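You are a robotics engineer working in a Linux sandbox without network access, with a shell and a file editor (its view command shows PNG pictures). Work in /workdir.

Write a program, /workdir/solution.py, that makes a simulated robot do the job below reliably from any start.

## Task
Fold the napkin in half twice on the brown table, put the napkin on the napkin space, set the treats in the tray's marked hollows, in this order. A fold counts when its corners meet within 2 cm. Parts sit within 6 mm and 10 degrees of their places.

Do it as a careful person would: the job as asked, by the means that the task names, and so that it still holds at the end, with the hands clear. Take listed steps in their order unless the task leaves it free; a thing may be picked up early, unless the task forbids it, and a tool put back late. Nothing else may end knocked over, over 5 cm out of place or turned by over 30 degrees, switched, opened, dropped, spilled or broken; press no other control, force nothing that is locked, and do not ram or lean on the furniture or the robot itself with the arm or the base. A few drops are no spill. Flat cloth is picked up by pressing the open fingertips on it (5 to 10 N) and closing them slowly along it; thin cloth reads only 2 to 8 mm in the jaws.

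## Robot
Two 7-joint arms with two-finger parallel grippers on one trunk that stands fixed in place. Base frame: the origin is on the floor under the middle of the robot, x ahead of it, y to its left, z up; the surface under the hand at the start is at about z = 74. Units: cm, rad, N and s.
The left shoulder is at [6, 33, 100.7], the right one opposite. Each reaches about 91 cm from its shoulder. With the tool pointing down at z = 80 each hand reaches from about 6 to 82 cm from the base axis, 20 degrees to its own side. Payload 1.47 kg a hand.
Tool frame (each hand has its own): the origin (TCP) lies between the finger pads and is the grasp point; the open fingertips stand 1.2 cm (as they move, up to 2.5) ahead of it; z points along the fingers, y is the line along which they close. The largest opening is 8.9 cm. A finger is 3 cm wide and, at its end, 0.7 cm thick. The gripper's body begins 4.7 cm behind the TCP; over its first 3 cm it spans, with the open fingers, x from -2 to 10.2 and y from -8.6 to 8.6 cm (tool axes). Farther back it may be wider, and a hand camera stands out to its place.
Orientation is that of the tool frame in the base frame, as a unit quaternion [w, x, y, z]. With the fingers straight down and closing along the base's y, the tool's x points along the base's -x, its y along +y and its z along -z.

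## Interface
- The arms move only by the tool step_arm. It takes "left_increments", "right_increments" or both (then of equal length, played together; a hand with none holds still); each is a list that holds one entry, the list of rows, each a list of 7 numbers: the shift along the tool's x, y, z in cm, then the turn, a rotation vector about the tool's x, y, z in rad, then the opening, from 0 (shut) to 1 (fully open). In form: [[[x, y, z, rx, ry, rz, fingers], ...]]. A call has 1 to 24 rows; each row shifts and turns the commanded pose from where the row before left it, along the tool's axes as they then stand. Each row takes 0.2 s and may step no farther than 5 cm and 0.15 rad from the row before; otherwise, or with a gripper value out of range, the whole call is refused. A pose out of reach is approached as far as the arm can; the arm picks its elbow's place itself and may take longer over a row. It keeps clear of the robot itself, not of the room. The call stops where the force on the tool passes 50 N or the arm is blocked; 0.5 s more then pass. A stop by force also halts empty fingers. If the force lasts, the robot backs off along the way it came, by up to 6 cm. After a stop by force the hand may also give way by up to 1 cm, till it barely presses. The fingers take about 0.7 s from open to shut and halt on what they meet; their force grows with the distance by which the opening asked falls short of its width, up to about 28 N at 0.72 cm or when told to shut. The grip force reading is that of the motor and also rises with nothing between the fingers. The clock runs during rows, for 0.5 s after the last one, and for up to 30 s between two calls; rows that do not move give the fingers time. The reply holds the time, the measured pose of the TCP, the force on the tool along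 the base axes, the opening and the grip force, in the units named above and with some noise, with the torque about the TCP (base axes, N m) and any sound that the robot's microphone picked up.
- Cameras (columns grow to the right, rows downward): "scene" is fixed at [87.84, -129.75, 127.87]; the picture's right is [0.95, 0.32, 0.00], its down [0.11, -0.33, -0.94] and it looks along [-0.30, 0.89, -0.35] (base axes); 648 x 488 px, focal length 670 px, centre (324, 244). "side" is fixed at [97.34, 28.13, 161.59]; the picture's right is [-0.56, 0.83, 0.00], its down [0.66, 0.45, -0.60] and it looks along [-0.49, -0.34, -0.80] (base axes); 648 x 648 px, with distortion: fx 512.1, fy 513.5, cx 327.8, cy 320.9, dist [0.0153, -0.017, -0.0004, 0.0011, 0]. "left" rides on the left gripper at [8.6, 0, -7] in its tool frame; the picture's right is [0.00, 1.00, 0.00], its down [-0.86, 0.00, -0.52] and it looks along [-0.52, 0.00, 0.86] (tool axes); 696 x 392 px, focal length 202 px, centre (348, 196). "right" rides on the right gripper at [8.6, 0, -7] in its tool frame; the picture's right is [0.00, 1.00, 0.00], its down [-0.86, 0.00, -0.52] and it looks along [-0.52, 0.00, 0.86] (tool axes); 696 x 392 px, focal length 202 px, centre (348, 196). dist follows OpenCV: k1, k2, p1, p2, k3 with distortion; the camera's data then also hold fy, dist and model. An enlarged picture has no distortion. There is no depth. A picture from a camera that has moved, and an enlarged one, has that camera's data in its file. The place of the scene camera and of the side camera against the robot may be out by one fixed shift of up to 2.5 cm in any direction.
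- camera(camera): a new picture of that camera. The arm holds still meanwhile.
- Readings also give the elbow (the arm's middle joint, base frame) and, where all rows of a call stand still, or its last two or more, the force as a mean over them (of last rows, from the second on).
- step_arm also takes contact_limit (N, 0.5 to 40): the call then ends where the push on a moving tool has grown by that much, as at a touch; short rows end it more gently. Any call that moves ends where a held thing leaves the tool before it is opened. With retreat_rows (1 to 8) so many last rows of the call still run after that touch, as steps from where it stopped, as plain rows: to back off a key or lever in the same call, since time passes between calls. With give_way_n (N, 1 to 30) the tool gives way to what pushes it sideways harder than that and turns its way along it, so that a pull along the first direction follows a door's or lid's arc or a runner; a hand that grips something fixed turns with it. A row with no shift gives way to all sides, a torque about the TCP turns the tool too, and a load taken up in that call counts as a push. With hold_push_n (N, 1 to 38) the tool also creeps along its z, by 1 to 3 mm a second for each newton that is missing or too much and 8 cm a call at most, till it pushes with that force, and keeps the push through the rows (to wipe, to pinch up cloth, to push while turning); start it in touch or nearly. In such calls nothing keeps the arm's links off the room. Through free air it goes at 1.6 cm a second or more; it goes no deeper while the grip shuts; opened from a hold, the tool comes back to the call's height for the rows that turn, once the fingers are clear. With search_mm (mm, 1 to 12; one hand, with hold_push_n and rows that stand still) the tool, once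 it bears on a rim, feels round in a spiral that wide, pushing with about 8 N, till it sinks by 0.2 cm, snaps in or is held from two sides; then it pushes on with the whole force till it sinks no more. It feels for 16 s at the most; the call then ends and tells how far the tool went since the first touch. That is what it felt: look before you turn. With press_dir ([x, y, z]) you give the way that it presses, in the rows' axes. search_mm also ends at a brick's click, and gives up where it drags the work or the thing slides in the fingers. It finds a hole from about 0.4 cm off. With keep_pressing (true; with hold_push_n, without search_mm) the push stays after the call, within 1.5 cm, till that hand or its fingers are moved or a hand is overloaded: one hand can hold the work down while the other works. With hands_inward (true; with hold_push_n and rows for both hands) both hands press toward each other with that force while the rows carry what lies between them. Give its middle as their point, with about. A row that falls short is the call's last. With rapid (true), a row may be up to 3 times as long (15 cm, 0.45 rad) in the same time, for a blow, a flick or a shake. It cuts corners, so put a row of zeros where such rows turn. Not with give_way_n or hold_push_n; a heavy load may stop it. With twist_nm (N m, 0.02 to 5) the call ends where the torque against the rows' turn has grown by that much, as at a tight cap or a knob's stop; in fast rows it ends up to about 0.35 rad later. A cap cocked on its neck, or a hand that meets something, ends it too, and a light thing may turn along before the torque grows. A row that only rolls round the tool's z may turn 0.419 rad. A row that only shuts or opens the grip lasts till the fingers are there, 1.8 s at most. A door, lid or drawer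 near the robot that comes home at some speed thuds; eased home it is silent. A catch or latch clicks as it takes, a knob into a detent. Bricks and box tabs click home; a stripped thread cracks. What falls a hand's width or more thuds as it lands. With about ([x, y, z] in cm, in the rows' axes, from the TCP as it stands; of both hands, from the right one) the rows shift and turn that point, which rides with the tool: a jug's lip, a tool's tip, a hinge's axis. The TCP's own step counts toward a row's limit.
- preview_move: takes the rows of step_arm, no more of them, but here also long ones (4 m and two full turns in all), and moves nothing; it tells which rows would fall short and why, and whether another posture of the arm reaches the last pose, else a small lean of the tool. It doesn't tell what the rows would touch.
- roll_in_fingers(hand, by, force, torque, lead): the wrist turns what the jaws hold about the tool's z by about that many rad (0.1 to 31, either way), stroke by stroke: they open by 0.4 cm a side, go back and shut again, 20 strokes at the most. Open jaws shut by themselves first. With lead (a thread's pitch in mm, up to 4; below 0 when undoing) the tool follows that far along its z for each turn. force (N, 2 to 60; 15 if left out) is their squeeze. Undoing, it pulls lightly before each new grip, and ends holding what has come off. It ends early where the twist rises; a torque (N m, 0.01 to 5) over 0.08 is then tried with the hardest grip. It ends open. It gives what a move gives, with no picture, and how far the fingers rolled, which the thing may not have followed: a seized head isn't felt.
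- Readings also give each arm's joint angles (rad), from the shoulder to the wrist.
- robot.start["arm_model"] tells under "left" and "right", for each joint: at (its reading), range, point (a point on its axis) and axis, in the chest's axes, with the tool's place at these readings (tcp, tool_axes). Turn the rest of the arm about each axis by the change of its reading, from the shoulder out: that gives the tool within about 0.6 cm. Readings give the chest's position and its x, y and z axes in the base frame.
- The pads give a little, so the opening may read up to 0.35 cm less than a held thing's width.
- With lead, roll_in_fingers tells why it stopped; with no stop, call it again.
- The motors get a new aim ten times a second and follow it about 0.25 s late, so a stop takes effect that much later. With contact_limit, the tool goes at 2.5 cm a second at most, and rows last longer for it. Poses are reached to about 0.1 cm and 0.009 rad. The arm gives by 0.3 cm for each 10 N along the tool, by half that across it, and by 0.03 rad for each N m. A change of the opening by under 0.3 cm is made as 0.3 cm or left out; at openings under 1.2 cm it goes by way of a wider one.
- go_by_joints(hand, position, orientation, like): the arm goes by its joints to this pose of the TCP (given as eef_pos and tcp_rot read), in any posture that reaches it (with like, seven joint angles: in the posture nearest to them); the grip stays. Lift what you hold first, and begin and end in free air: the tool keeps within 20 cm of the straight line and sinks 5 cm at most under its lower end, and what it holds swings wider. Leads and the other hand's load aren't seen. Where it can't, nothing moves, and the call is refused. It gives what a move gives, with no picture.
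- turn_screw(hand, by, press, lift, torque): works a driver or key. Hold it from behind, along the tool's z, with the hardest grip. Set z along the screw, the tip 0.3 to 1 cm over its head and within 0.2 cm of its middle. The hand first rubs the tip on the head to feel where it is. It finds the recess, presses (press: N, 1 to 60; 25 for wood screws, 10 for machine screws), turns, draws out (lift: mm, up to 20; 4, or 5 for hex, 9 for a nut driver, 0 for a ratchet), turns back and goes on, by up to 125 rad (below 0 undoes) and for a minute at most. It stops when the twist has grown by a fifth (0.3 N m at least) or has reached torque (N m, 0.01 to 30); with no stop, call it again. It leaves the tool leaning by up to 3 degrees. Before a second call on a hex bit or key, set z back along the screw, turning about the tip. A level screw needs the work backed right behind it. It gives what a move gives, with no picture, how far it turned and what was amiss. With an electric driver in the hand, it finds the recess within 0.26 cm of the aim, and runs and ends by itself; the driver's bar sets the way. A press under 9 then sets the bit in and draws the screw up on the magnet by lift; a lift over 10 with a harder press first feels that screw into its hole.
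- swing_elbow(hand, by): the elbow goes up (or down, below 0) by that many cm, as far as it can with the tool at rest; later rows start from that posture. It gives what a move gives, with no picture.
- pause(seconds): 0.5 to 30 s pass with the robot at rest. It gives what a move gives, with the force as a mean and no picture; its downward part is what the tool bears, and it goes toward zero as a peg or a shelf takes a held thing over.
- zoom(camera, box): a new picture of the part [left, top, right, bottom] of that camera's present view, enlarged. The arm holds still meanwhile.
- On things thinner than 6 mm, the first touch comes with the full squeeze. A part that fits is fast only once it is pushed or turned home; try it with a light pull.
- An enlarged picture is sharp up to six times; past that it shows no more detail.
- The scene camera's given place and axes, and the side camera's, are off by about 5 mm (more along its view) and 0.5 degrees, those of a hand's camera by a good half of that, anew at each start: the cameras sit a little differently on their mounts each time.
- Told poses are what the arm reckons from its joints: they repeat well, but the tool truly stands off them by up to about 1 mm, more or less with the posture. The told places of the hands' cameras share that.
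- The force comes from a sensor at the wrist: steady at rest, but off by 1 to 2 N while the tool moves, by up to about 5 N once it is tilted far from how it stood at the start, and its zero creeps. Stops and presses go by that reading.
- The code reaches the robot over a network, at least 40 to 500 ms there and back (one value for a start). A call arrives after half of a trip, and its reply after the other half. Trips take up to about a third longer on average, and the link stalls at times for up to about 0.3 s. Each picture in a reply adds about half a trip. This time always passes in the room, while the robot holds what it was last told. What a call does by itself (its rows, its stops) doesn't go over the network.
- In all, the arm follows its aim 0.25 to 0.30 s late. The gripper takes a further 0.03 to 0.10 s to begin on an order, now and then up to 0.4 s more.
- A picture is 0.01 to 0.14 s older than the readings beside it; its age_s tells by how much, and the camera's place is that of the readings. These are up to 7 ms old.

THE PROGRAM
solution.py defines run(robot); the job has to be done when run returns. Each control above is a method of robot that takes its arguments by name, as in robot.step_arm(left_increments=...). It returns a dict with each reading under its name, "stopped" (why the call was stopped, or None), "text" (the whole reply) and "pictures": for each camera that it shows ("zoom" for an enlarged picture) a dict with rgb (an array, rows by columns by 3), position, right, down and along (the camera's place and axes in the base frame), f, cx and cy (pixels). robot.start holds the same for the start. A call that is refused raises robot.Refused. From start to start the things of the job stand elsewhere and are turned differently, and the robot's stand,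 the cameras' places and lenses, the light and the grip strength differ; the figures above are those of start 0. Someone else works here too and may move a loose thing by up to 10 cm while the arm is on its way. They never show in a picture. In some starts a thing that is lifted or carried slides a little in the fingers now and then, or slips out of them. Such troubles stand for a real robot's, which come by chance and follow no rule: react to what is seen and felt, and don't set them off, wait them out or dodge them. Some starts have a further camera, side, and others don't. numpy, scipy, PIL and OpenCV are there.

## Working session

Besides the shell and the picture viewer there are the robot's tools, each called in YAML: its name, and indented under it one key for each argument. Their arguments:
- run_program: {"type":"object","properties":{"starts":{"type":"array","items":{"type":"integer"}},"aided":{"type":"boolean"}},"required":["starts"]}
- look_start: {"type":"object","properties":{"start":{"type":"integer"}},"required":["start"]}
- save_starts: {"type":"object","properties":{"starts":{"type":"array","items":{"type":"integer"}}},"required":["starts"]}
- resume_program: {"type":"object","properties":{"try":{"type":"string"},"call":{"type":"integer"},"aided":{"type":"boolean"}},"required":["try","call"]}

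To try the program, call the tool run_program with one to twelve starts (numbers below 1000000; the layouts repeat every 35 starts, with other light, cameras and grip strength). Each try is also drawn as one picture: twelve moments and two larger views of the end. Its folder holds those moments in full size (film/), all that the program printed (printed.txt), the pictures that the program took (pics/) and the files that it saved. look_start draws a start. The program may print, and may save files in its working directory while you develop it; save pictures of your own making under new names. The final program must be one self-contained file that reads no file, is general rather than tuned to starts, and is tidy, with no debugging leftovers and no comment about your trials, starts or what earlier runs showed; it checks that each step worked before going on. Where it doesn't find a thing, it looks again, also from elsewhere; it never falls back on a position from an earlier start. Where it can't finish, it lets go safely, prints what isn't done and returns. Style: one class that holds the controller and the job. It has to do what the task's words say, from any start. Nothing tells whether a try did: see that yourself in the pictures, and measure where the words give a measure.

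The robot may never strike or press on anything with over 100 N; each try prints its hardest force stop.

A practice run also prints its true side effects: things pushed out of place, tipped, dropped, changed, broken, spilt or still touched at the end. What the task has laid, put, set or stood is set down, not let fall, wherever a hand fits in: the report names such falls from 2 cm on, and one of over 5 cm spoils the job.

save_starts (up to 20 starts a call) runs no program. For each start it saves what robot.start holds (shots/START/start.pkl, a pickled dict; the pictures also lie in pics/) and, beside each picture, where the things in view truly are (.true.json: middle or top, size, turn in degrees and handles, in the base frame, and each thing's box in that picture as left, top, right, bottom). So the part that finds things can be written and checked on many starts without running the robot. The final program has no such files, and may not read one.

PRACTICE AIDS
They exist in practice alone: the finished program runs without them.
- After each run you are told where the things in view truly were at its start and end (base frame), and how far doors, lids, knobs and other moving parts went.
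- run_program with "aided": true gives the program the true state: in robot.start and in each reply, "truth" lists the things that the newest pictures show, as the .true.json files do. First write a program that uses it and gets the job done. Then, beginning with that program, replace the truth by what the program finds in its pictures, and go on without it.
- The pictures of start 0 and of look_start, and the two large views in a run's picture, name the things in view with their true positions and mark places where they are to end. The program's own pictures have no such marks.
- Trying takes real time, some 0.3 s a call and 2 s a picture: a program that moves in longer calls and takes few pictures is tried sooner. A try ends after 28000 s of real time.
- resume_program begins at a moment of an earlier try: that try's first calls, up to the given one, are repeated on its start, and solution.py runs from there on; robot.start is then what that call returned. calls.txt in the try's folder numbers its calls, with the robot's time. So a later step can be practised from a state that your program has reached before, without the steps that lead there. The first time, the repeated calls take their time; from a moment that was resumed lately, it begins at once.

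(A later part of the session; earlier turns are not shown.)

```bash
cd /workdir && cat src/h_treats.py src/i_job.py
```

```text
    # ------------------------------------------------------ finding a treat

    def refresh(self, names):
        """Look again where these treats stand, from further places while some are not seen; gives those."""
        known = [self.treats[name][0] for name in names if name in self.treats]
        unseen = {name for name in names if name not in self.treats or not self.on_tray(self.treats[name][0])}
        for spot in [np.mean(known, axis=0) if known else (68, -22), (70, -38), (68, -6)]:
            if unseen:
                unseen -= self.note_treats(self.look('right', at(spot, TABLE), 30, 46), spot)
        return unseen

    def hunt(self, name, spot):
        """Enter where a wide view of a spot shows the treat, on the table or astray on the tray."""
        view = self.look('right', at(spot, TABLE), 30, 48)
        self.find_tray(view, self.tray[0], 12)
        found = (self.find_treat(view, name, spot, 45, allowed=self.on_bare_table)
                 or self.find_treat(view, name, spot, 30, TRAY_TOP, self.on_tray))
        if found:
            self.treats[name] = found
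        return bool(found)

    def sight(self, name):
        """Enter a treat's exact place, as seen from straight above; False if it is not near where it was."""
        for _ in range(3):
            near = self.treats[name][0]
            floor = self.floor_under(name, near)
            views = (self.look('right', at(near, floor + TREATS[name].level), 14, 28, 0, slant) for slant in (0, -22))
            if not (found := next(filter(None, (self.find_treat(view, name, near, 13, floor) for view in views)), None)):
                break
            self.treats[name] = found
            if apart(found[0], near) < 2.5 and floor == self.floor_under(name, found[0]):
                return True
        return False

    def locate(self, name):
        """The middle of a treat, hunted for if it is not where it was last seen."""
        spots = [(70, -30), (66, 0), (62, -55), self.tray[0], (48, 25)]
        if name in self.treats:
            if self.sight(name):
                return self.treats[name][0]
            if name == 'milk':
                self.raise_bottle()
            spots.insert(0, self.treats[name][0])
        if not any(self.hunt(name, spot) and self.sight(name) for spot in spots):
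            raise Failed(f'I cannot find the {name}')
        return self.treats[name][0]

    def floor_under(self, name, point):
        if not self.on_tray(point):
            return TABLE
        in_space = (point - self.tray[0]) @ heading(self.tray[1]) < 1.3
        return TRAY_FLOOR + 0.5 if in_space or apart(point, self.hollow(name, 0)) < 1.3 else TRAY_TOP

    def find_stem(self, name, unseen):
        """Which way a fruit's stem points; if it shows from no side, the direction given for that."""
        centre, evidence = self.treats[name][0], 0
        for swing, slant in (0, 0), (0, -35), (0, 35), (90, 0):
            view = self.look('right', centre, 5, 24, swing, slant)
            evidence = evidence + self.stem_evidence(view, name, centre)
            stem = DIRECTIONS[evidence.argmax()]
            self.note('stem', name, slant, evidence.max(), tilt(stem), bearing(stem))
            if tilt(stem) < ASKEW and evidence.max() > 0.1:
                break
        return stem if evidence.max() > 0.1 else unseen

    def sits(self, view, name):
        """Whether a picture of the tray shows the treat in its hollow."""
        hollow = self.hollow(name, TRAY_FLOOR + TREATS[name].level)
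        if name == 'orange' and self.still_at(view, name, hollow, 0, 0.6, 0.45):  # glare may wash its colour out
            return True
        found = self.find_treat(view, name, hollow, 3, TRAY_FLOOR)
        self.note('sits', name, found and (found[0] - hollow, wrap(found[1] - self.tray[1] - 90, 180)))
        return bool(found) and apart(found[0], hollow) < (0.38 if name == 'carrot' else 0.48)

    def inspect(self, names):
        """Look which of these treats sit in their hollows; a doubtful one is looked at from elsewhere too."""
        view = self.view_tray(10, 36)
        self.seated |= set(names)
        for name in [name for name in names if not self.sits(view, name)]:
            for swing, slant in (30, 0), (0, -22):
                view = self.look('right', self.hollow(name, TRAY_FLOOR + TREATS[name].level), 20, 34, swing, slant)
                self.find_tray(view, self.tray[0], 12)
                if self.sits(view, name):
                    break
            else:
                self.seated.remove(name)

    # ----------------------------------------------------- handling a treat

    def best_hold(self, hand, name, centre, floor, axis, leans, rolls=(0,)):
        """The (merit, side, lean, roll) that is within reach and keeps the hand farthest from the other treats."""
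        out, obstacles = self.outward(hand, centre), self.obstacles(name)
        swings = [wrap(axis + k - out) for k in (0, 180)] if name in LONG else range(-120, 121, 10)
        options = []
        for swing, lean, roll in itertools.product(swings, leans, rolls):
            position, axes = holding(name, centre, floor, out + swing, lean, roll)
            strain = max(self.strain(hand, position + z * UP, axes) for z in (0, 8)) + max(abs(swing) - 155, 0)
            room = clearance(position, axes, TREATS[name].width + 2, obstacles)
            merit = min(room, 2.5) - 3 * strain - abs(swing) / 200 - abs(lean - 14) / 30 - abs(roll) / 20
            options.append((merit, out + swing, lean, roll))
        return max(options)

    def plan_pick(self, hand, name):
        centre, angle = self.treats[name]
        leans = range(2, 33 if apart(centre, self.shoulder(hand)) < EASY_REACH else 57, 6)
        rolls = range(-24, 25, 8) if name in LONG else (0,)
        return self.best_hold(hand, name, centre, self.floor_under(name, centre), angle, leans, rolls)

    def holds(self, hand, name):
        treat = TREATS[name]
        return treat.squeeze + 0.12 < self.width(hand) < treat.width + 0.6 and self.now[hand + '_finger_force'] > 1.5

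    def grip(self, hand, name, position, axes):
        """Lower the open hand round a treat and shut it; if that fails, lift it clear again."""
        treat = TREATS[name]
        self.move(hand, position, step=0.5, contact_limit=8)
        if self.is_at(hand, position, axes):
            self.set_opening(hand, [*np.arange(treat.squeeze, treat.width + 1.15, 0.4)[::-1], treat.squeeze])
            if self.holds(hand, name):
                return True
        self.let_go(hand, treat.width + 2.2)
        return False

    def let_go(self, hand, opening):
        position, axes = self.pose(hand)
        self.set_opening(hand, [*np.linspace(self.width(hand), opening, 5)[1:], opening])
        self.follow([{hand: (position + z * UP, axes, None)} for z in (1, 3, 11)], step=3)

    def pick(self, hand, name, wary):
        """Take a treat, if wary only after a last look that it is still there; True if it is held."""
        treat, (centre, angle) = TREATS[name], self.treats[name]
        position, axes = holding(name, centre, self.floor_under(name, centre), *self.plan_pick(hand, name)[1:])
        if not self.travel(hand, position + (treat.height - treat.grip + 3) * UP, axes, treat.width + 2.2):
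            return False
        if wary and not self.still_at(self.shoot(hand, centre, 8), name, centre, angle, 0.5, 0.7):
            return False
        return self.grip(hand, name, position, axes)

    def lowest_route(self, hand, name, start, end):
        """Path for a held treat's underside that bends round the others and keeps as low as it can."""
        others, share = self.obstacles(name), np.linspace(0, 1, 13)[:, None]
        lowest = TABLE + (1.5 if len(self.treats) >= len(WANTED) else 6)
        span, shoulder, routes = 8.5 if name in LONG else 6.5, self.shoulder(hand), []
        for bend in 0, -4, 4, -8, 8, -12, 12:
            path = start + share * (end - start) + bend * np.sin(np.pi * share) * heading(bearing(end - start) + 90)
            gaps = np.linalg.norm(others[:, None, :2] - path[None, 2:-2, :2], axis=2)
            over = (others[:, 2:] + np.select([gaps < span, gaps < 12], [1.2, -4], -99)).max(0, initial=lowest)
            raised = np.minimum(outside(path, *self.tray, TRAY_SIZE), outside(path, *self.napkin)) < span
            levels = np.maximum(np.pad(over, 2, mode='edge'), raised * (TRAY_TOP + 1.5))
            path[:, 2] = ndimage.maximum_filter1d(levels, 3)
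            far = max(apart(point, shoulder) for point in path) - apart(start, shoulder)
            if bend == 0 or (far < 2 and path[:, 0].min() > end[0] - 2):
                routes.append((levels.max() + 0.1 * abs(bend), path))
        return min(routes, key=lambda route: route[0])[1]

    def carry(self, hand, name, target, floor):
        """Carry the held treat low, to above the pose in which it would stand on the floor."""
        start, axes = self.pose(hand)
        path = self.lowest_route(hand, name, start, target[0]) + (target[0][2] - floor) * UP
        swings = [wrap(bearing(a[:, 0]) - self.outward(hand, p)) for p, a in ((start, axes), target)]
        route = [(start + 0.7 * UP, axes), (path[0], axes)] if start[2] < path[0, 2] - 0.7 else []
        for point, swing in zip(path[1:], np.linspace(*swings, len(path))[1:]):
            side = self.outward(hand, point) + swing
            route.append((point, leaning(side + 180, lean_of(axes)) @ pointing_down(side)))
        self.follow([{hand: (*pose, None)} for pose in route], step=1.2 if name == 'milk' else 2.5)

    def put_down(self, hand, name, position, axes):
        """Set the held treat down with the hand in this pose."""
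        self.carry(hand, name, (position, axes), self.floor_under(name, position))
        self.move(hand, position - 0.3 * UP, axes, step=0.3, contact_limit=4)
        self.let_go(hand, TREATS[name].width + 1.8)

    def free_shift(self, hand, name, position, axes, avoid):
        """The shift that takes a treat, held in this pose, to a free place on the table near the right arm."""
        treat, centre, things = TREATS[name], self.treats[name][0], self.things(name)
        needed, down = 3 + np.abs(treat.outline[:, :2]).max(), (TABLE - self.floor_under(name, centre)) * UP

        def cost(shift):
            room = np.linalg.norm((things - centre - shift)[:, :2], axis=1).min() * self.on_bare_table(centre + shift)
            room = min([room] + [outside(centre + shift, *patch) - 1.5 for patch in avoid])
            crowding = max(0, needed - room, 1.5 - clearance(position + shift, axes, treat.width + 2, things),
                           *(self.bounds[0] + 6 - (centre + shift)[:2]), *((centre + shift)[:2] - self.bounds[1]))
            far = max(apart(centre + shift, self.shoulder('right')), 58) + np.linalg.norm(shift) / 3
            return far + 5 * (crowding + self.strain(hand, position + shift, axes))

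        return min((length * heading(way) + down for length in range(1, 30, 3) for way in range(0, 360, 10)), key=cost)

    def fetch(self, name, wary, turned=0., avoid=()):
        """Bring a treat nearer and turn it by so many degrees, with the hand that reaches it best."""
        centre, angle = self.treats[name]
        hand = min(HANDS, key=lambda one: max(apart(centre, self.shoulder(one)), 70) + (one == 'left'))
        if hand == 'left':
            self.park('right')
        if self.pick(hand, name, wary):
            (position, axes), spin = self.pose(hand), turn(UP, turned)
            position, axes = centre + spin @ (position - centre), spin @ axes
            shift = self.free_shift(hand, name, position, axes, avoid)
            self.note('fetch', hand, centre, shift, lean_of(axes), turned)
            self.put_down(hand, name, position + shift, axes)
            self.treats[name] = centre + shift, angle + turned
        if hand == 'left':
            self.park('left')

    def plan_pitch(self, name, stem):
        """(tilt that is left, first pose, last pose) of the best way to pitch a treat's stem or neck upward."""
        centre, wide = self.treats[name][0], TREATS[name].width + 2.2
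        centre = at(centre, self.floor_under(name, centre) + TREATS[name].width / 2)
        things = self.obstacles(name) if self.on_tray(centre) else self.things(name)
        out = self.outward('right', centre)
        swings = wrap(bearing(stem) - out + np.array([0, 180])) if name == FALLEN else np.arange(-120, 121, 10)

        def poses(side, height):
            for lean in range(-40, 66, 5):
                axes = leaning(side + 180, lean) @ pointing_down(side)
                position = centre + height * UP - 1.3 * axes[:, 2]
                lowest = position[2] + min((axes @ corner)[2] for corner in ((10.5, 0, -4.7), (-4.5, 0, -7.7)))
                if (lowest > TABLE + 2 and not self.strain('right', position + 5 * UP, axes)
                        and clearance(position, axes, wide, things) > 0.7):
                    yield position, axes

        options = [(tilt(last[1] @ first[1].T @ stem), first, last) for side in out + swings[np.abs(swings) < 150]
                   for first, last in itertools.product(poses(side, 0), poses(side, 2.95 if name == FALLEN else 0))]
        return min(options, key=lambda one: one[0] + sum(tilt(-axes[:, 2]) for _, axes in one[1:]) / 20, default=(180,))

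    def turn_upright(self, name, stem):
        """Take a treat that lies askew, pitch it up and set it down; it is first moved if the arm lacks room for that."""
        (centre, angle), wide = self.treats[name], TREATS[name].width + 2.2
        left, *poses = self.plan_pitch(name, stem)
        self.note('upright', left, [(bearing(axes[:, 0]), lean_of(axes)) for _, axes in poses])
        if name == FALLEN and left > 3:
            self.fetch(name, True, wrap(self.outward('right', centre) + 90 - angle, 180))
        elif left > max(tilt(stem) - 35, 15) and not self.on_tray(centre):
            self.fetch(name, True)
        elif poses and self.travel('right', poses[0][0] + 5 * UP, poses[0][1], wide) and self.grip('right', name, *poses[0]):
            rise = 2.5 if name == FALLEN else 1.2
            self.follow([{'right': (position + rise * UP, axes, None)} for position, axes in poses], step=0.5)
            self.move('right', poses[1][0] - 0.9 * UP, poses[1][1], step=0.15, contact_limit=3)
            self.let_go('right', wide)

    def raise_bottle(self):
        """Stand the milk up again if it has fallen over."""
        self.treats[FALLEN] = self.treats.pop('milk')
        for attempt in range(6):
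            if not (self.sight(FALLEN) or not attempt and self.hunt(FALLEN, self.treats[FALLEN][0]) and self.sight(FALLEN)):
                break
            self.turn_upright(FALLEN, heading(self.treats[FALLEN][1]))
        self.treats['milk'] = at(self.treats.pop(FALLEN)[0], TABLE + TREATS['milk'].level), 0.

    def seat(self, name):
        """Carry the held treat to its hollow and set it down there; False if it is lost on the way."""
        origin = self.pose('right')
        floor, lean = TRAY_TOP if name == 'carrot' else TRAY_FLOOR, lean_of(origin[1])
        for _ in range(5):
            hollow = self.hollow(name, 0)
            side = self.best_hold('right', name, hollow, floor, self.tray[1] + 90, (lean,))[1]
            self.carry('right', name, holding(name, hollow, floor, side, lean), floor)
            for rise in 0, 7, 14:
                if rise:
                    self.rise(['right'], 7)
                if not self.holds('right', name):
                    self.treats[name] = at(self.pose('right')[0], TABLE + TREATS[name].level), 0.
                    return False
                if self.find_tray(self.shoot('right', at(hollow, TRAY_TOP), 18 + rise), self.tray[0], 12):
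                    break
            if apart(hollow, self.hollow(name, 0)) < 1:
                break
        if name == 'carrot':
            side += wrap(self.tray[1] + 90 - side, 180)
        position, axes = holding(name, self.hollow(name, 0), floor, side, lean)
        self.follow([{'right': (at(position, z), axes, None)} for z in (self.pose('right')[0][2], position[2] + 2.4)], step=2)
        self.move('right', position - 0.3 * UP, axes, step=0.15, contact_limit=4)
        high = self.pose('right')[0][2] - position[2]
        self.note('down', name, high, self.width('right'))
        if high > 1.6 and not self.now['stopped'] and self.holds('right', name):
            self.put_down('right', name, *origin)
            return False
        if 0.75 < high < 1.6 and name in ('pie', 'milk') and self.holds('right', name):
            still = [[[0, 0, 0, 0, 0, 0, self.opening['right'] / FULL_OPENING]] * 3]
            self.call('step_arm', right_increments=still, hold_push_n=5, search_mm=5, press_dir=(-axes[2]).tolist())
            self.note('search', self.pose('right')[0] - position)
        self.treats[name] = self.hollow(name, TRAY_FLOOR + TREATS[name].level), self.tray[1] + 90
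        self.let_go('right', TREATS[name].width + 1.8)
        return True

    def set_treat(self, name, attempt):
        """One try at a treat: it is fetched if it lies far off, turned up if askew, and else taken to its hollow."""
        wary, mind_stem = attempt % 3 < 2, name in STEMS and attempt < 8
        if apart(self.locate(name), self.shoulder('right')) > EASY_REACH:
            self.fetch(name, wary)
        elif mind_stem and tilt(stem := self.find_stem(name, heading(0) if attempt else UP)) > ASKEW:
            self.turn_upright(name, stem)
        elif self.pick('right', name, wary) and self.seat(name):
            self.inspect([name, *self.seated])
            if mind_stem and name in self.seated and tilt(self.find_stem(name, UP)) > ASKEW:
                self.seated.remove(name)

    def set_treats(self):
        tries = dict.fromkeys(WANTED, 0)
        while waiting := [name for name in WANTED if name not in self.seated and tries[name] < 11]:
            unseen = self.refresh(waiting)
            ease = {name: 1.5 if name in unseen else min(self.plan_pick('right', name)[0], 0.8) for name in waiting}
            name = max(waiting, key=lambda one: ease[one] - tries[one] / 2)
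            try:
                self.set_treat(name, tries[name])
            except Failed as trouble:
                print(f'{trouble}.')
                tries[name] += 3
            tries[name] += 1
        if missing := [name for name in WANTED if name not in self.seated]:
            raise Failed(f"I cannot seat the {', the '.join(missing)}")

    # ------------------------------------------------------------------- job

    def withdraw(self, hand):
        """Set down whatever a hand still holds, and take it clear of the table."""
        if 0.05 < self.width(hand) and self.opening[hand] < self.width(hand) and self.now[hand + '_finger_force'] > 1.5:
            self.move(hand, at(self.pose(hand)[0], TABLE + 3), step=0.5, contact_limit=5)
            self.set_opening(hand, np.linspace(self.width(hand), min(self.width(hand) + 3, FULL_OPENING), 5))
        self.park(hand)

    def work(self):
        steps = {'look round': self.survey,
                 'fold the napkin in half': lambda: self.fold(FIRST_FOLD),
                 'fold it in half again': lambda: self.fold(SECOND_FOLD),
                 'put it on the napkin space': self.move_napkin,
                 'set the treats in their hollows': self.set_treats}
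        for number, step in enumerate(steps.values()):
            try:
                step()
            except (Failed, self.robot.Refused) as trouble:
                print(f"{trouble}. Not done: {'; '.join(list(steps)[number:])}.")
                break
        else:
            print('The napkin lies folded on its space and all treats sit in their hollows.')
        for hand in HANDS:
            self.withdraw(hand)

    def note(self, *a):
        pass


def run(robot):
    TreatTrayJob(robot).work()
```

```bash
cd /workdir && cat src/c_camera.py src/d_napkin_vision.py src/e_thing_vision.py src/f_survey.py
```

```text
    # ------------------------------------------------------------- cameras

    def projection(self, picture, mount=None):
        """3 x 4 camera matrix of a hand's picture, with the camera's mounting error taken out."""
        mount = self.mount[picture['hand']] if mount is None else mount
        told = np.array([picture['right'], picture['down'], picture['along']])
        axes = Rotation.from_rotvec(mount[3:]).as_matrix() @ told
        lens = np.array([[picture['f'], 0, picture['cx'] - 0.5], [0, picture['f'], picture['cy'] - 0.5], [0, 0, 1]])
        return lens @ np.c_[axes, -axes @ (picture['position'] + told.T @ mount[:3])]

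    def pixels(self, picture, points, mount=None):
        matrix = self.projection(picture, mount)
        seen = np.asarray(points) @ matrix[:, :3].T + matrix[:, 3]
        return seen[..., :2] / seen[..., 2:]

    def on_plane(self, picture, pixels, z):
        matrix = self.projection(picture)
        inverse = np.linalg.inv(matrix[:, :3])
        eye = -inverse @ matrix[:, 3]
        pixels = np.asarray(pixels, float)
        rays = np.concatenate([pixels, np.ones_like(pixels[..., :1])], axis=-1) @ inverse.T
        return eye + rays * (z - eye[2]) / rays[..., 2:]

    def shoot(self, hand, target, radius):
        """Enlarged picture of a ball of this radius round the target, from where the hand is."""
        position, axes = self.pose(hand)
        corners = target + radius * np.array([heading(a) for a in range(0, 360, 30)])
        x, y, z = ((corners - position) @ axes - CAMERA_IN_TOOL).T
        depth = np.maximum(0.856 * z - 0.517 * x, 1)
        lens = self.robot.start['pictures'][hand]
        size = np.array(lens['rgb'].shape[1::-1])
        seen = lens['f'] * np.c_[y, -0.856 * x - 0.517 * z] / depth[:, None] + [lens['cx'], lens['cy']]
        low, high = np.clip(seen.min(0), 0, size), np.clip(seen.max(0), 0, size)
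        extent = size * np.clip(np.max((high - low) / size), 1 / 6, 1)
        low = np.clip((low + high - extent) / 2, 0, size - extent)
        reply = self.call('zoom', camera=hand, box=np.r_[low, low + extent].round().astype(int).tolist())
        return dict(reply['pictures']['zoom'], hand=hand)

    def viewpoint(self, hand, target, distance, swing=0., slant=0.):
        """Pose from which the camera sees the target; swing turns the hand, slant leans it aside and out of glare."""
        out = self.outward(hand, target)
        overhead = leaning(out + 90, slant) @ leaning(out + swing + 180, 14) @ pointing_down(out + swing)
        for lean in range(0, 50, 4):
            axes = leaning(out + 180, lean) @ overhead
            position = target - axes @ (distance * CLEAR_RAY + CAMERA_IN_TOOL)
            if self.spare_reach(hand, position, axes) > 2:
                break
        return position, axes

    def look(self, hand, target, radius, distance, swing=0., slant=0.):
        self.travel(hand, *self.viewpoint(hand, target, distance, swing, slant))
        return self.shoot(hand, target, radius)

    def sample(self, picture, points, blur=0.):
        """Colours at a 2-D array of places, smoothed over about blur cm; NaN outside the picture."""
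        image = picture['rgb'].astype(np.float32)
        sigma = blur * picture['f'] / np.linalg.norm(points.reshape(-1, 3).mean(0) - picture['position'])
        if sigma > 0.3:
            image = cv2.GaussianBlur(image, (0, 0), sigma)
        return cv2.remap(image, self.pixels(picture, points).astype(np.float32), None, cv2.INTER_LINEAR,
                         borderValue=(np.nan,) * 3)

    def top_view(self, picture, centre, angle, half, scale):
        """The picture laid flat on the centre's level: rows run along the bearing, columns to its left."""
        along, across = (np.arange(-round(h * scale), round(h * scale) + 1) / scale for h in half)
        places = centre + along[:, None, None] * heading(angle) + across[None, :, None] * heading(angle + 90)
        return self.sample(picture, places, 0.4 / scale), places

    # ------------------------------------------------------ seeing the napkin

    def find_napkin(self, picture, size, near, radius, angles):
        """Middle and bearing of the napkin's top layer of this size, on the level of near, or None."""
        along, across = (np.arange(-side / 2 - 1, side / 2 + 1.1, 0.4) for side in size)
        template = plaid(along - (NAPKIN - size[0]) / 2, across + (NAPKIN - size[1]) / 2)
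        template[np.abs(along) > size[0] / 2] = template[:, np.abs(across) > size[1] / 2] = 0.2
        fits = []
        for angle in angles:
            view, places = self.top_view(picture, near, angle, np.divide(size, 2) + 1 + radius, 2.5)
            score, index = best_match(redness(view), template)
            fits.append((score, place_of(places, index), angle))
        score, middle, angle = max(fits, key=lambda fit: fit[0])
        self.note('napkin', size, score, middle, angle)
        return (middle, angle) if score > 0.5 else None

    def stray_cloth(self, picture, middle, angle, size):
        """Area of the red cloth that shows more than a fold's tolerance outside the top layer."""
        view, places = self.top_view(picture, middle, angle, np.divide(size, 2) + 3, 5)
        red, beyond = redness(view), outside(places, middle, angle, size)
        limit = (np.nanpercentile(red[beyond < 0], 75) + np.nanmedian(red[beyond > 2])) / 2
        return np.sum(red[beyond > 2] > limit) / 25

    def crossing(self, picture, near, angle, slack=1.3):
        """The crossing of two bands that lies near a place, on that place's level, or None."""
        steps = np.arange(-2, 2.01, 0.1)
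        view, places = self.top_view(picture, near, angle, (2 + slack,) * 2, 10)
        score, index = best_match(redness(view), plaid(steps, steps))
        found = place_of(places, index)
        whole = not np.isnan(view[tuple(slice(max(0, round(i) - 18), round(i) + 19) for i in index)]).any()
        return found if score > 0.7 and whole and np.abs(index / 10 - 2 - slack).max() < slack - 0.05 else None

    def calibrate(self, hand, pictures, middle, angle):
        """Find how a hand's camera truly sits on its mount, from several views of the plaid."""
        grid = np.array([middle + PITCH * (i * heading(angle) + k * heading(angle + 90))
                         for i in range(-2, 3) for k in range(-2, 3)])
        sightings = []
        for picture in pictures:
            found = [self.crossing(picture, place, angle) for place in grid]
            seen = [n for n, place in enumerate(found) if place is not None]
            if len(seen) >= 6:
                sightings.append((picture, seen, self.pixels(picture, [found[n] for n in seen])))

        def residuals(values):
            mount, offsets = values[:6] * MOUNT_ERROR, values[6:].reshape(-1, 3)
            parts = [values[:6], (offsets / [20, 20, 0.05]).ravel()]
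            for picture, seen, pixels in sightings:
                weight = np.linalg.norm(picture['position'] - middle) / picture['f'] / 0.03
                parts.append((self.pixels(picture, (grid + offsets)[seen], mount) - pixels).ravel() * weight)
            return np.concatenate(parts)

        fit = optimize.least_squares(residuals, np.zeros(6 + grid.size), method='lm')
        fit = optimize.least_squares(residuals, fit.x, loss='soft_l1', x_scale='jac', max_nfev=30)
        if len(sightings) < 3 or np.median(np.abs(fit.fun)) > 2 or np.abs(fit.x[:6]).max() > 5:
            return False
        self.mount[hand] = fit.x[:6] * MOUNT_ERROR
        return True

    # -------------------------------------------- seeing the tray and treats

    def candidates(self, picture, outline, feature, near, radius, angles):
        """Likely (score, centre, bearing) of an outline within a radius of a place, the best first."""
        scale = 3
        reach = int(np.ceil(np.linalg.norm(outline[:, :2], axis=1).max() * scale)) + 1
        view, places = self.top_view(picture, near, 0, (radius + reach / scale,) * 2, scale)
        slope = np.stack([ndimage.gaussian_filter(feature(view), 0.9, order=o, truncate=3) for o in ((1, 0), (0, 1))], -1)
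        slope = np.nan_to_num(slope / np.sqrt((slope ** 2).sum(-1, keepdims=True) + (0.15 / scale) ** 2))
        scores = []
        for angle in angles:
            kernel = np.zeros((2 * reach + 1, 2 * reach + 1, 2), np.float32)
            cells = np.round(placed(outline, 0, angle)[:, :2] * scale).astype(int) + reach
            np.add.at(kernel, tuple(cells.T), placed(outline[:, 2:], 0, angle)[:, :2] / len(outline))
            scores.append(cv2.matchTemplate(slope.astype(np.float32), kernel, cv2.TM_CCORR))
        best, turned = np.max(scores, axis=0), np.argmax(scores, axis=0)
        peaks = np.argwhere((best == ndimage.maximum_filter(best, 2 * scale + 1)) & (best > 0.25))
        found = [(best[r, c], places[r + reach, c + reach], angles[turned[r, c]]) for r, c in peaks]
        return sorted(found, key=lambda one: -one[0])[:40]

    def snap(self, picture, outline, feature, centre, angle, bulge=0.):
        """Fit an outline to the edges near it; gives the share of it that is seen, the centre and the bearing."""
        leverage = outline[:, 0] * outline[:, 3] - outline[:, 1] * outline[:, 2]
        sight = centre - picture['position']
        for span in (0.7, 0.4, 0.3):
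            offsets = np.arange(-span, span + 0.01, 0.025)
            normals = placed(outline[:, 2:], 0, angle)
            swell = bulge * (np.hypot(1, normals @ sight / sight[2]) - 1)
            lines = placed(outline, centre, angle)[:, None] + (offsets - swell[:, None])[..., None] * normals[:, None]
            rise = np.gradient(feature(self.sample(picture, lines, 0.06)), 0.025, axis=1)
            in_view = max(np.isfinite(rise).all(1).sum(), 0.6 * len(outline))
            rise = ndimage.gaussian_filter1d(np.nan_to_num(rise), 2, axis=1)
            gaps, strength = offsets[rise.argmax(1)], np.clip(rise.max(1) / 0.6, 0, 1) ** 2
            effect = np.c_[normals[:, :2], leverage, np.ones(len(outline))]
            change, weight = np.zeros(4), strength
            for tolerance in (0.4, 0.2, 0.1, 0.07, 0.07):
                change = np.linalg.solve(effect.T * weight @ effect + 0.05 * np.eye(4), effect.T * weight @ gaps)
                weight = strength / (1 + ((gaps - effect @ change) / tolerance) ** 2)
            centre, angle = centre + at(change, 0), angle + np.degrees(change[2])
        seen = (np.abs(gaps - effect @ change) < 0.15) & (strength > 0.15)
        return seen.sum() / in_view * (-0.2 - 0.12 * (bulge > 0) < change[3] < 0.22), centre, angle

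    def find_tray(self, picture, near, radius):
        """Enter the tray's place if the picture shows it; the treats that sit in it go along."""
        outline = np.concatenate([TRAY_FRAME] + [HOLLOWS[name] for name in HOLLOWS if name not in self.seated])
        angles = self.tray[1] + np.arange(-36, 37, 2.) if self.tray else np.arange(0, 360, 2.)
        found = self.candidates(picture, outline, brightness, at(near, TRAY_TOP), radius, angles)
        fits = [self.snap(picture, outline, brightness, centre, angle + flip)
                for _, centre, angle in found[:3] for flip in ((0,) if self.tray else (0, 180))]
        share, *tray = max(fits, key=lambda fit: fit[0], default=(0,))
        self.note('tray', share, self.tray and tray and (tray[0] - self.tray[0], tray[1] - self.tray[1]))
        if share > 0.5:
            self.tray = tuple(tray)
            for name in self.seated:
                self.treats[name] = self.hollow(name, TRAY_FLOOR + TREATS[name].level), self.tray[1] + 90
        return share > 0.5

    def looks_like(self, picture, name, centre, angle):
        """Whether the colours within a found outline are those of the treat."""
        treat = TREATS[name]
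        if name == 'pie':
            star, filling = ([centre + r * heading(angle + a + 72 * n) for n in range(5)] for r, a in ((0.8, 0), (1.6, 36)))
            light, dark = np.median(self.sample(picture, np.array([star, filling]))[..., 1], axis=1)
            return dark < 0.62 * light
        if name == FALLEN:
            cap, body = redness(self.sample(picture, placed([[(x, y) for y in (-1, 0, 1)] for x in (4.85, 0)], centre, angle)))
            return np.median(cap) > 0.3 and np.median(body) < 0.12
        red, green, _ = self.sample(picture, placed(np.multiply.outer((1.2, 1.45), treat.outline[:, :2]), centre, angle)).T
        if np.mean(green > 1.1 * red) > 0.08 and name in ('apple', 'milk'):  # a square of the plaid
            return False
        if name == 'milk':
            red, green, blue = self.sample(picture, placed(ring(2.2)[None], centre - 5.2 * UP, 0))[0].T
            if np.mean((blue > 0.55 * red) & (green > 0.7 * red) & (green > 70)) < 0.4:
                return False
        inside = placed(np.multiply.outer((0.35, 0.55, 0.75), treat.outline[:, :2]), centre, angle)
        red, green, blue = self.sample(picture, inside).T
        if name == 'orange' and np.nanpercentile(red, 10) < 0.55 * np.nanpercentile(red, 85):
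            return False
        tint, glare = (green - blue) / np.maximum(red - blue, 1), red > 225
        coloured = np.where(glare, red > 1.3 * blue, (red > 1.6 * blue) & (red > 1.33 * green))
        return np.mean(coloured & (treat.tint[0] < tint) & (tint < treat.tint[1] * np.where(glare, 1.2, 1))) > 0.55

    def find_treat(self, picture, name, near, radius, floor=TABLE, allowed=lambda place: True):
        """(centre, bearing) of a treat that stands on the given floor near a place, or None."""
        treat, fits = TREATS[name], []
        near = at(near, floor + treat.level)
        for feature in treat.features:
            found = self.candidates(picture, treat.outline, feature, near, radius, treat.turns)
            for score, centre, angle in [one for one in found if one[0] > treat.least and allowed(one[1])][:6]:
                if self.looks_like(picture, name, centre, angle):
                    share, centre, angle = self.snap(picture, treat.outline, feature, centre, angle, treat.bulge)
                    if share > 0.65 and (radius < 5 or score + share > treat.least + 0.9):
                        fits.append((score + share, centre, angle))
        return max(fits, key=lambda fit: fit[0])[1:] if fits else None

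    def refit(self, picture, name, centre, angle):
        """Fits (share seen, centre, bearing) of a treat's outline from where it is thought to be, the best first."""
        treat = TREATS[name]
        return sorted((self.snap(picture, treat.outline, feature, centre, angle, treat.bulge)
                       for feature in treat.features), key=lambda fit: -fit[0])

    def still_at(self, picture, name, centre, angle, least, leeway):
        return any(share > least and apart(place, centre) < leeway
                   for share, place, _ in self.refit(picture, name, centre, angle))

    def stem_evidence(self, picture, name, centre):
        """For each of DIRECTIONS, how much the picture speaks for or against the fruit's stem lying that way."""
        centre = self.refit(picture, name, centre, 0)[0][1]
        sight = picture['position'] - centre
        scale = picture['f'] / np.linalg.norm(sight)
        red = np.log(ndimage.gaussian_filter(picture['rgb'][..., 0] + 20., 0.04 * scale))
        dark = ndimage.maximum_filter(ndimage.black_tophat(red, int(0.8 * scale)), int(0.3 * scale) | 1)
        dark = ndimage.gaussian_filter(np.minimum(dark, 0.4), 0.12 * scale)
        seen = self.sample(dict(picture, rgb=dark), (centre + STEMS[name] * DIRECTIONS)[None])[0]
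        facing = np.clip(3 * DIRECTIONS @ sight / np.linalg.norm(sight), 0, 1)
        return facing * np.nan_to_num(seen - 0.15)

    def on_tray(self, point):
        return outside(point, *self.tray, TRAY_SIZE) < 0

    def on_bare_table(self, point):
        return not self.on_tray(point) and outside(point, *self.napkin) > 1

    def note_treats(self, picture, near):
        """Enter the treats that a wide view shows on the bare table; gives their names."""
        found = {name: self.find_treat(picture, name, near, 45, allowed=self.on_bare_table)
                 for name in WANTED if name not in self.seated}
        found = {name: place for name, place in found.items() if place}
        self.treats.update(found)
        return set(found)

    # ---------------------------------------------------------- looking round

    def survey(self):
        """Find the napkin, the tray and the treats, and calibrate both hand cameras on the napkin."""
        self.park('right')
        for x, y in (52, 22), (45, 40), (62, 5), (45, -5):
            left_view = self.look('left', np.array([x, y, TABLE]), 30, 56)
            napkin = self.find_napkin(left_view, OPEN, np.array([x, y, TABLE]), 28, range(135, 225, 2))
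            if napkin:
                break
        else:
            raise Failed('I cannot find the napkin')
        for hand in HANDS:
            if hand == 'right':
                self.park('left')
            for attempt in range(3):
                middle, angle = napkin
                sideways = heading(self.outward(hand, middle) + 90)
                views = []
                for shift, distance, swing in (-7, 42, -90), (0, 30, 0), (7, 42, 90), (-8, 48, 20):
                    self.travel(hand, *self.viewpoint(hand, middle + shift * sideways, distance + 2 * attempt, swing))
                    views.append(self.shoot(hand, middle, 19))
                if self.calibrate(hand, views, middle, angle):
                    break
                view = self.look(hand, middle, 30, 50)
                napkin = self.find_napkin(view, OPEN, middle, 15, range(135, 225, 2)) or napkin
        for x, y in (52, -25), (45, -45), (45, -5), (65, -25):
            right_view = self.look('right', np.array([x, y, TABLE]), 30, 56)
            if self.find_tray(right_view, (x, y), 32):
                break
        else:
            raise Failed('I cannot find the tray')
        self.napkin = *napkin, OPEN
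        self.note_treats(right_view, (x + 10, y))
        self.refresh(WANTED)
        things = np.r_[placed(rectangle(*OPEN), *napkin), self.things()]
        self.bounds = things[:, :2].min(0), things[:, :2].max(0)

    def view_tray(self, along=0., distance=44):
        """Look at the tray afresh, aiming this far along it from its middle; gives the picture."""
        for farther, swing in (0, 0), (10, 40), (14, -40):
            target = placed((along, 0), *self.tray)
            view = self.look('right', target, 0.6 * (distance + farther), distance + farther, swing)
            if self.find_tray(view, self.tray[0], 12 + farther):
                return view
        raise Failed('I cannot find the tray any more')

    def hollow(self, name, z):
        return at(placed(TREATS[name].hollow, *self.tray), z)

    def obstacles(self, but=None):
        return np.concatenate([np.zeros((0, 3))] + [surface(name, *place) for name, place in self.treats.items()
                                                    if name != but])

    def things(self, but=None):
        return np.r_[self.obstacles(but), placed(rectangle(*TRAY_SIZE)[::3], *self.tray)]
```

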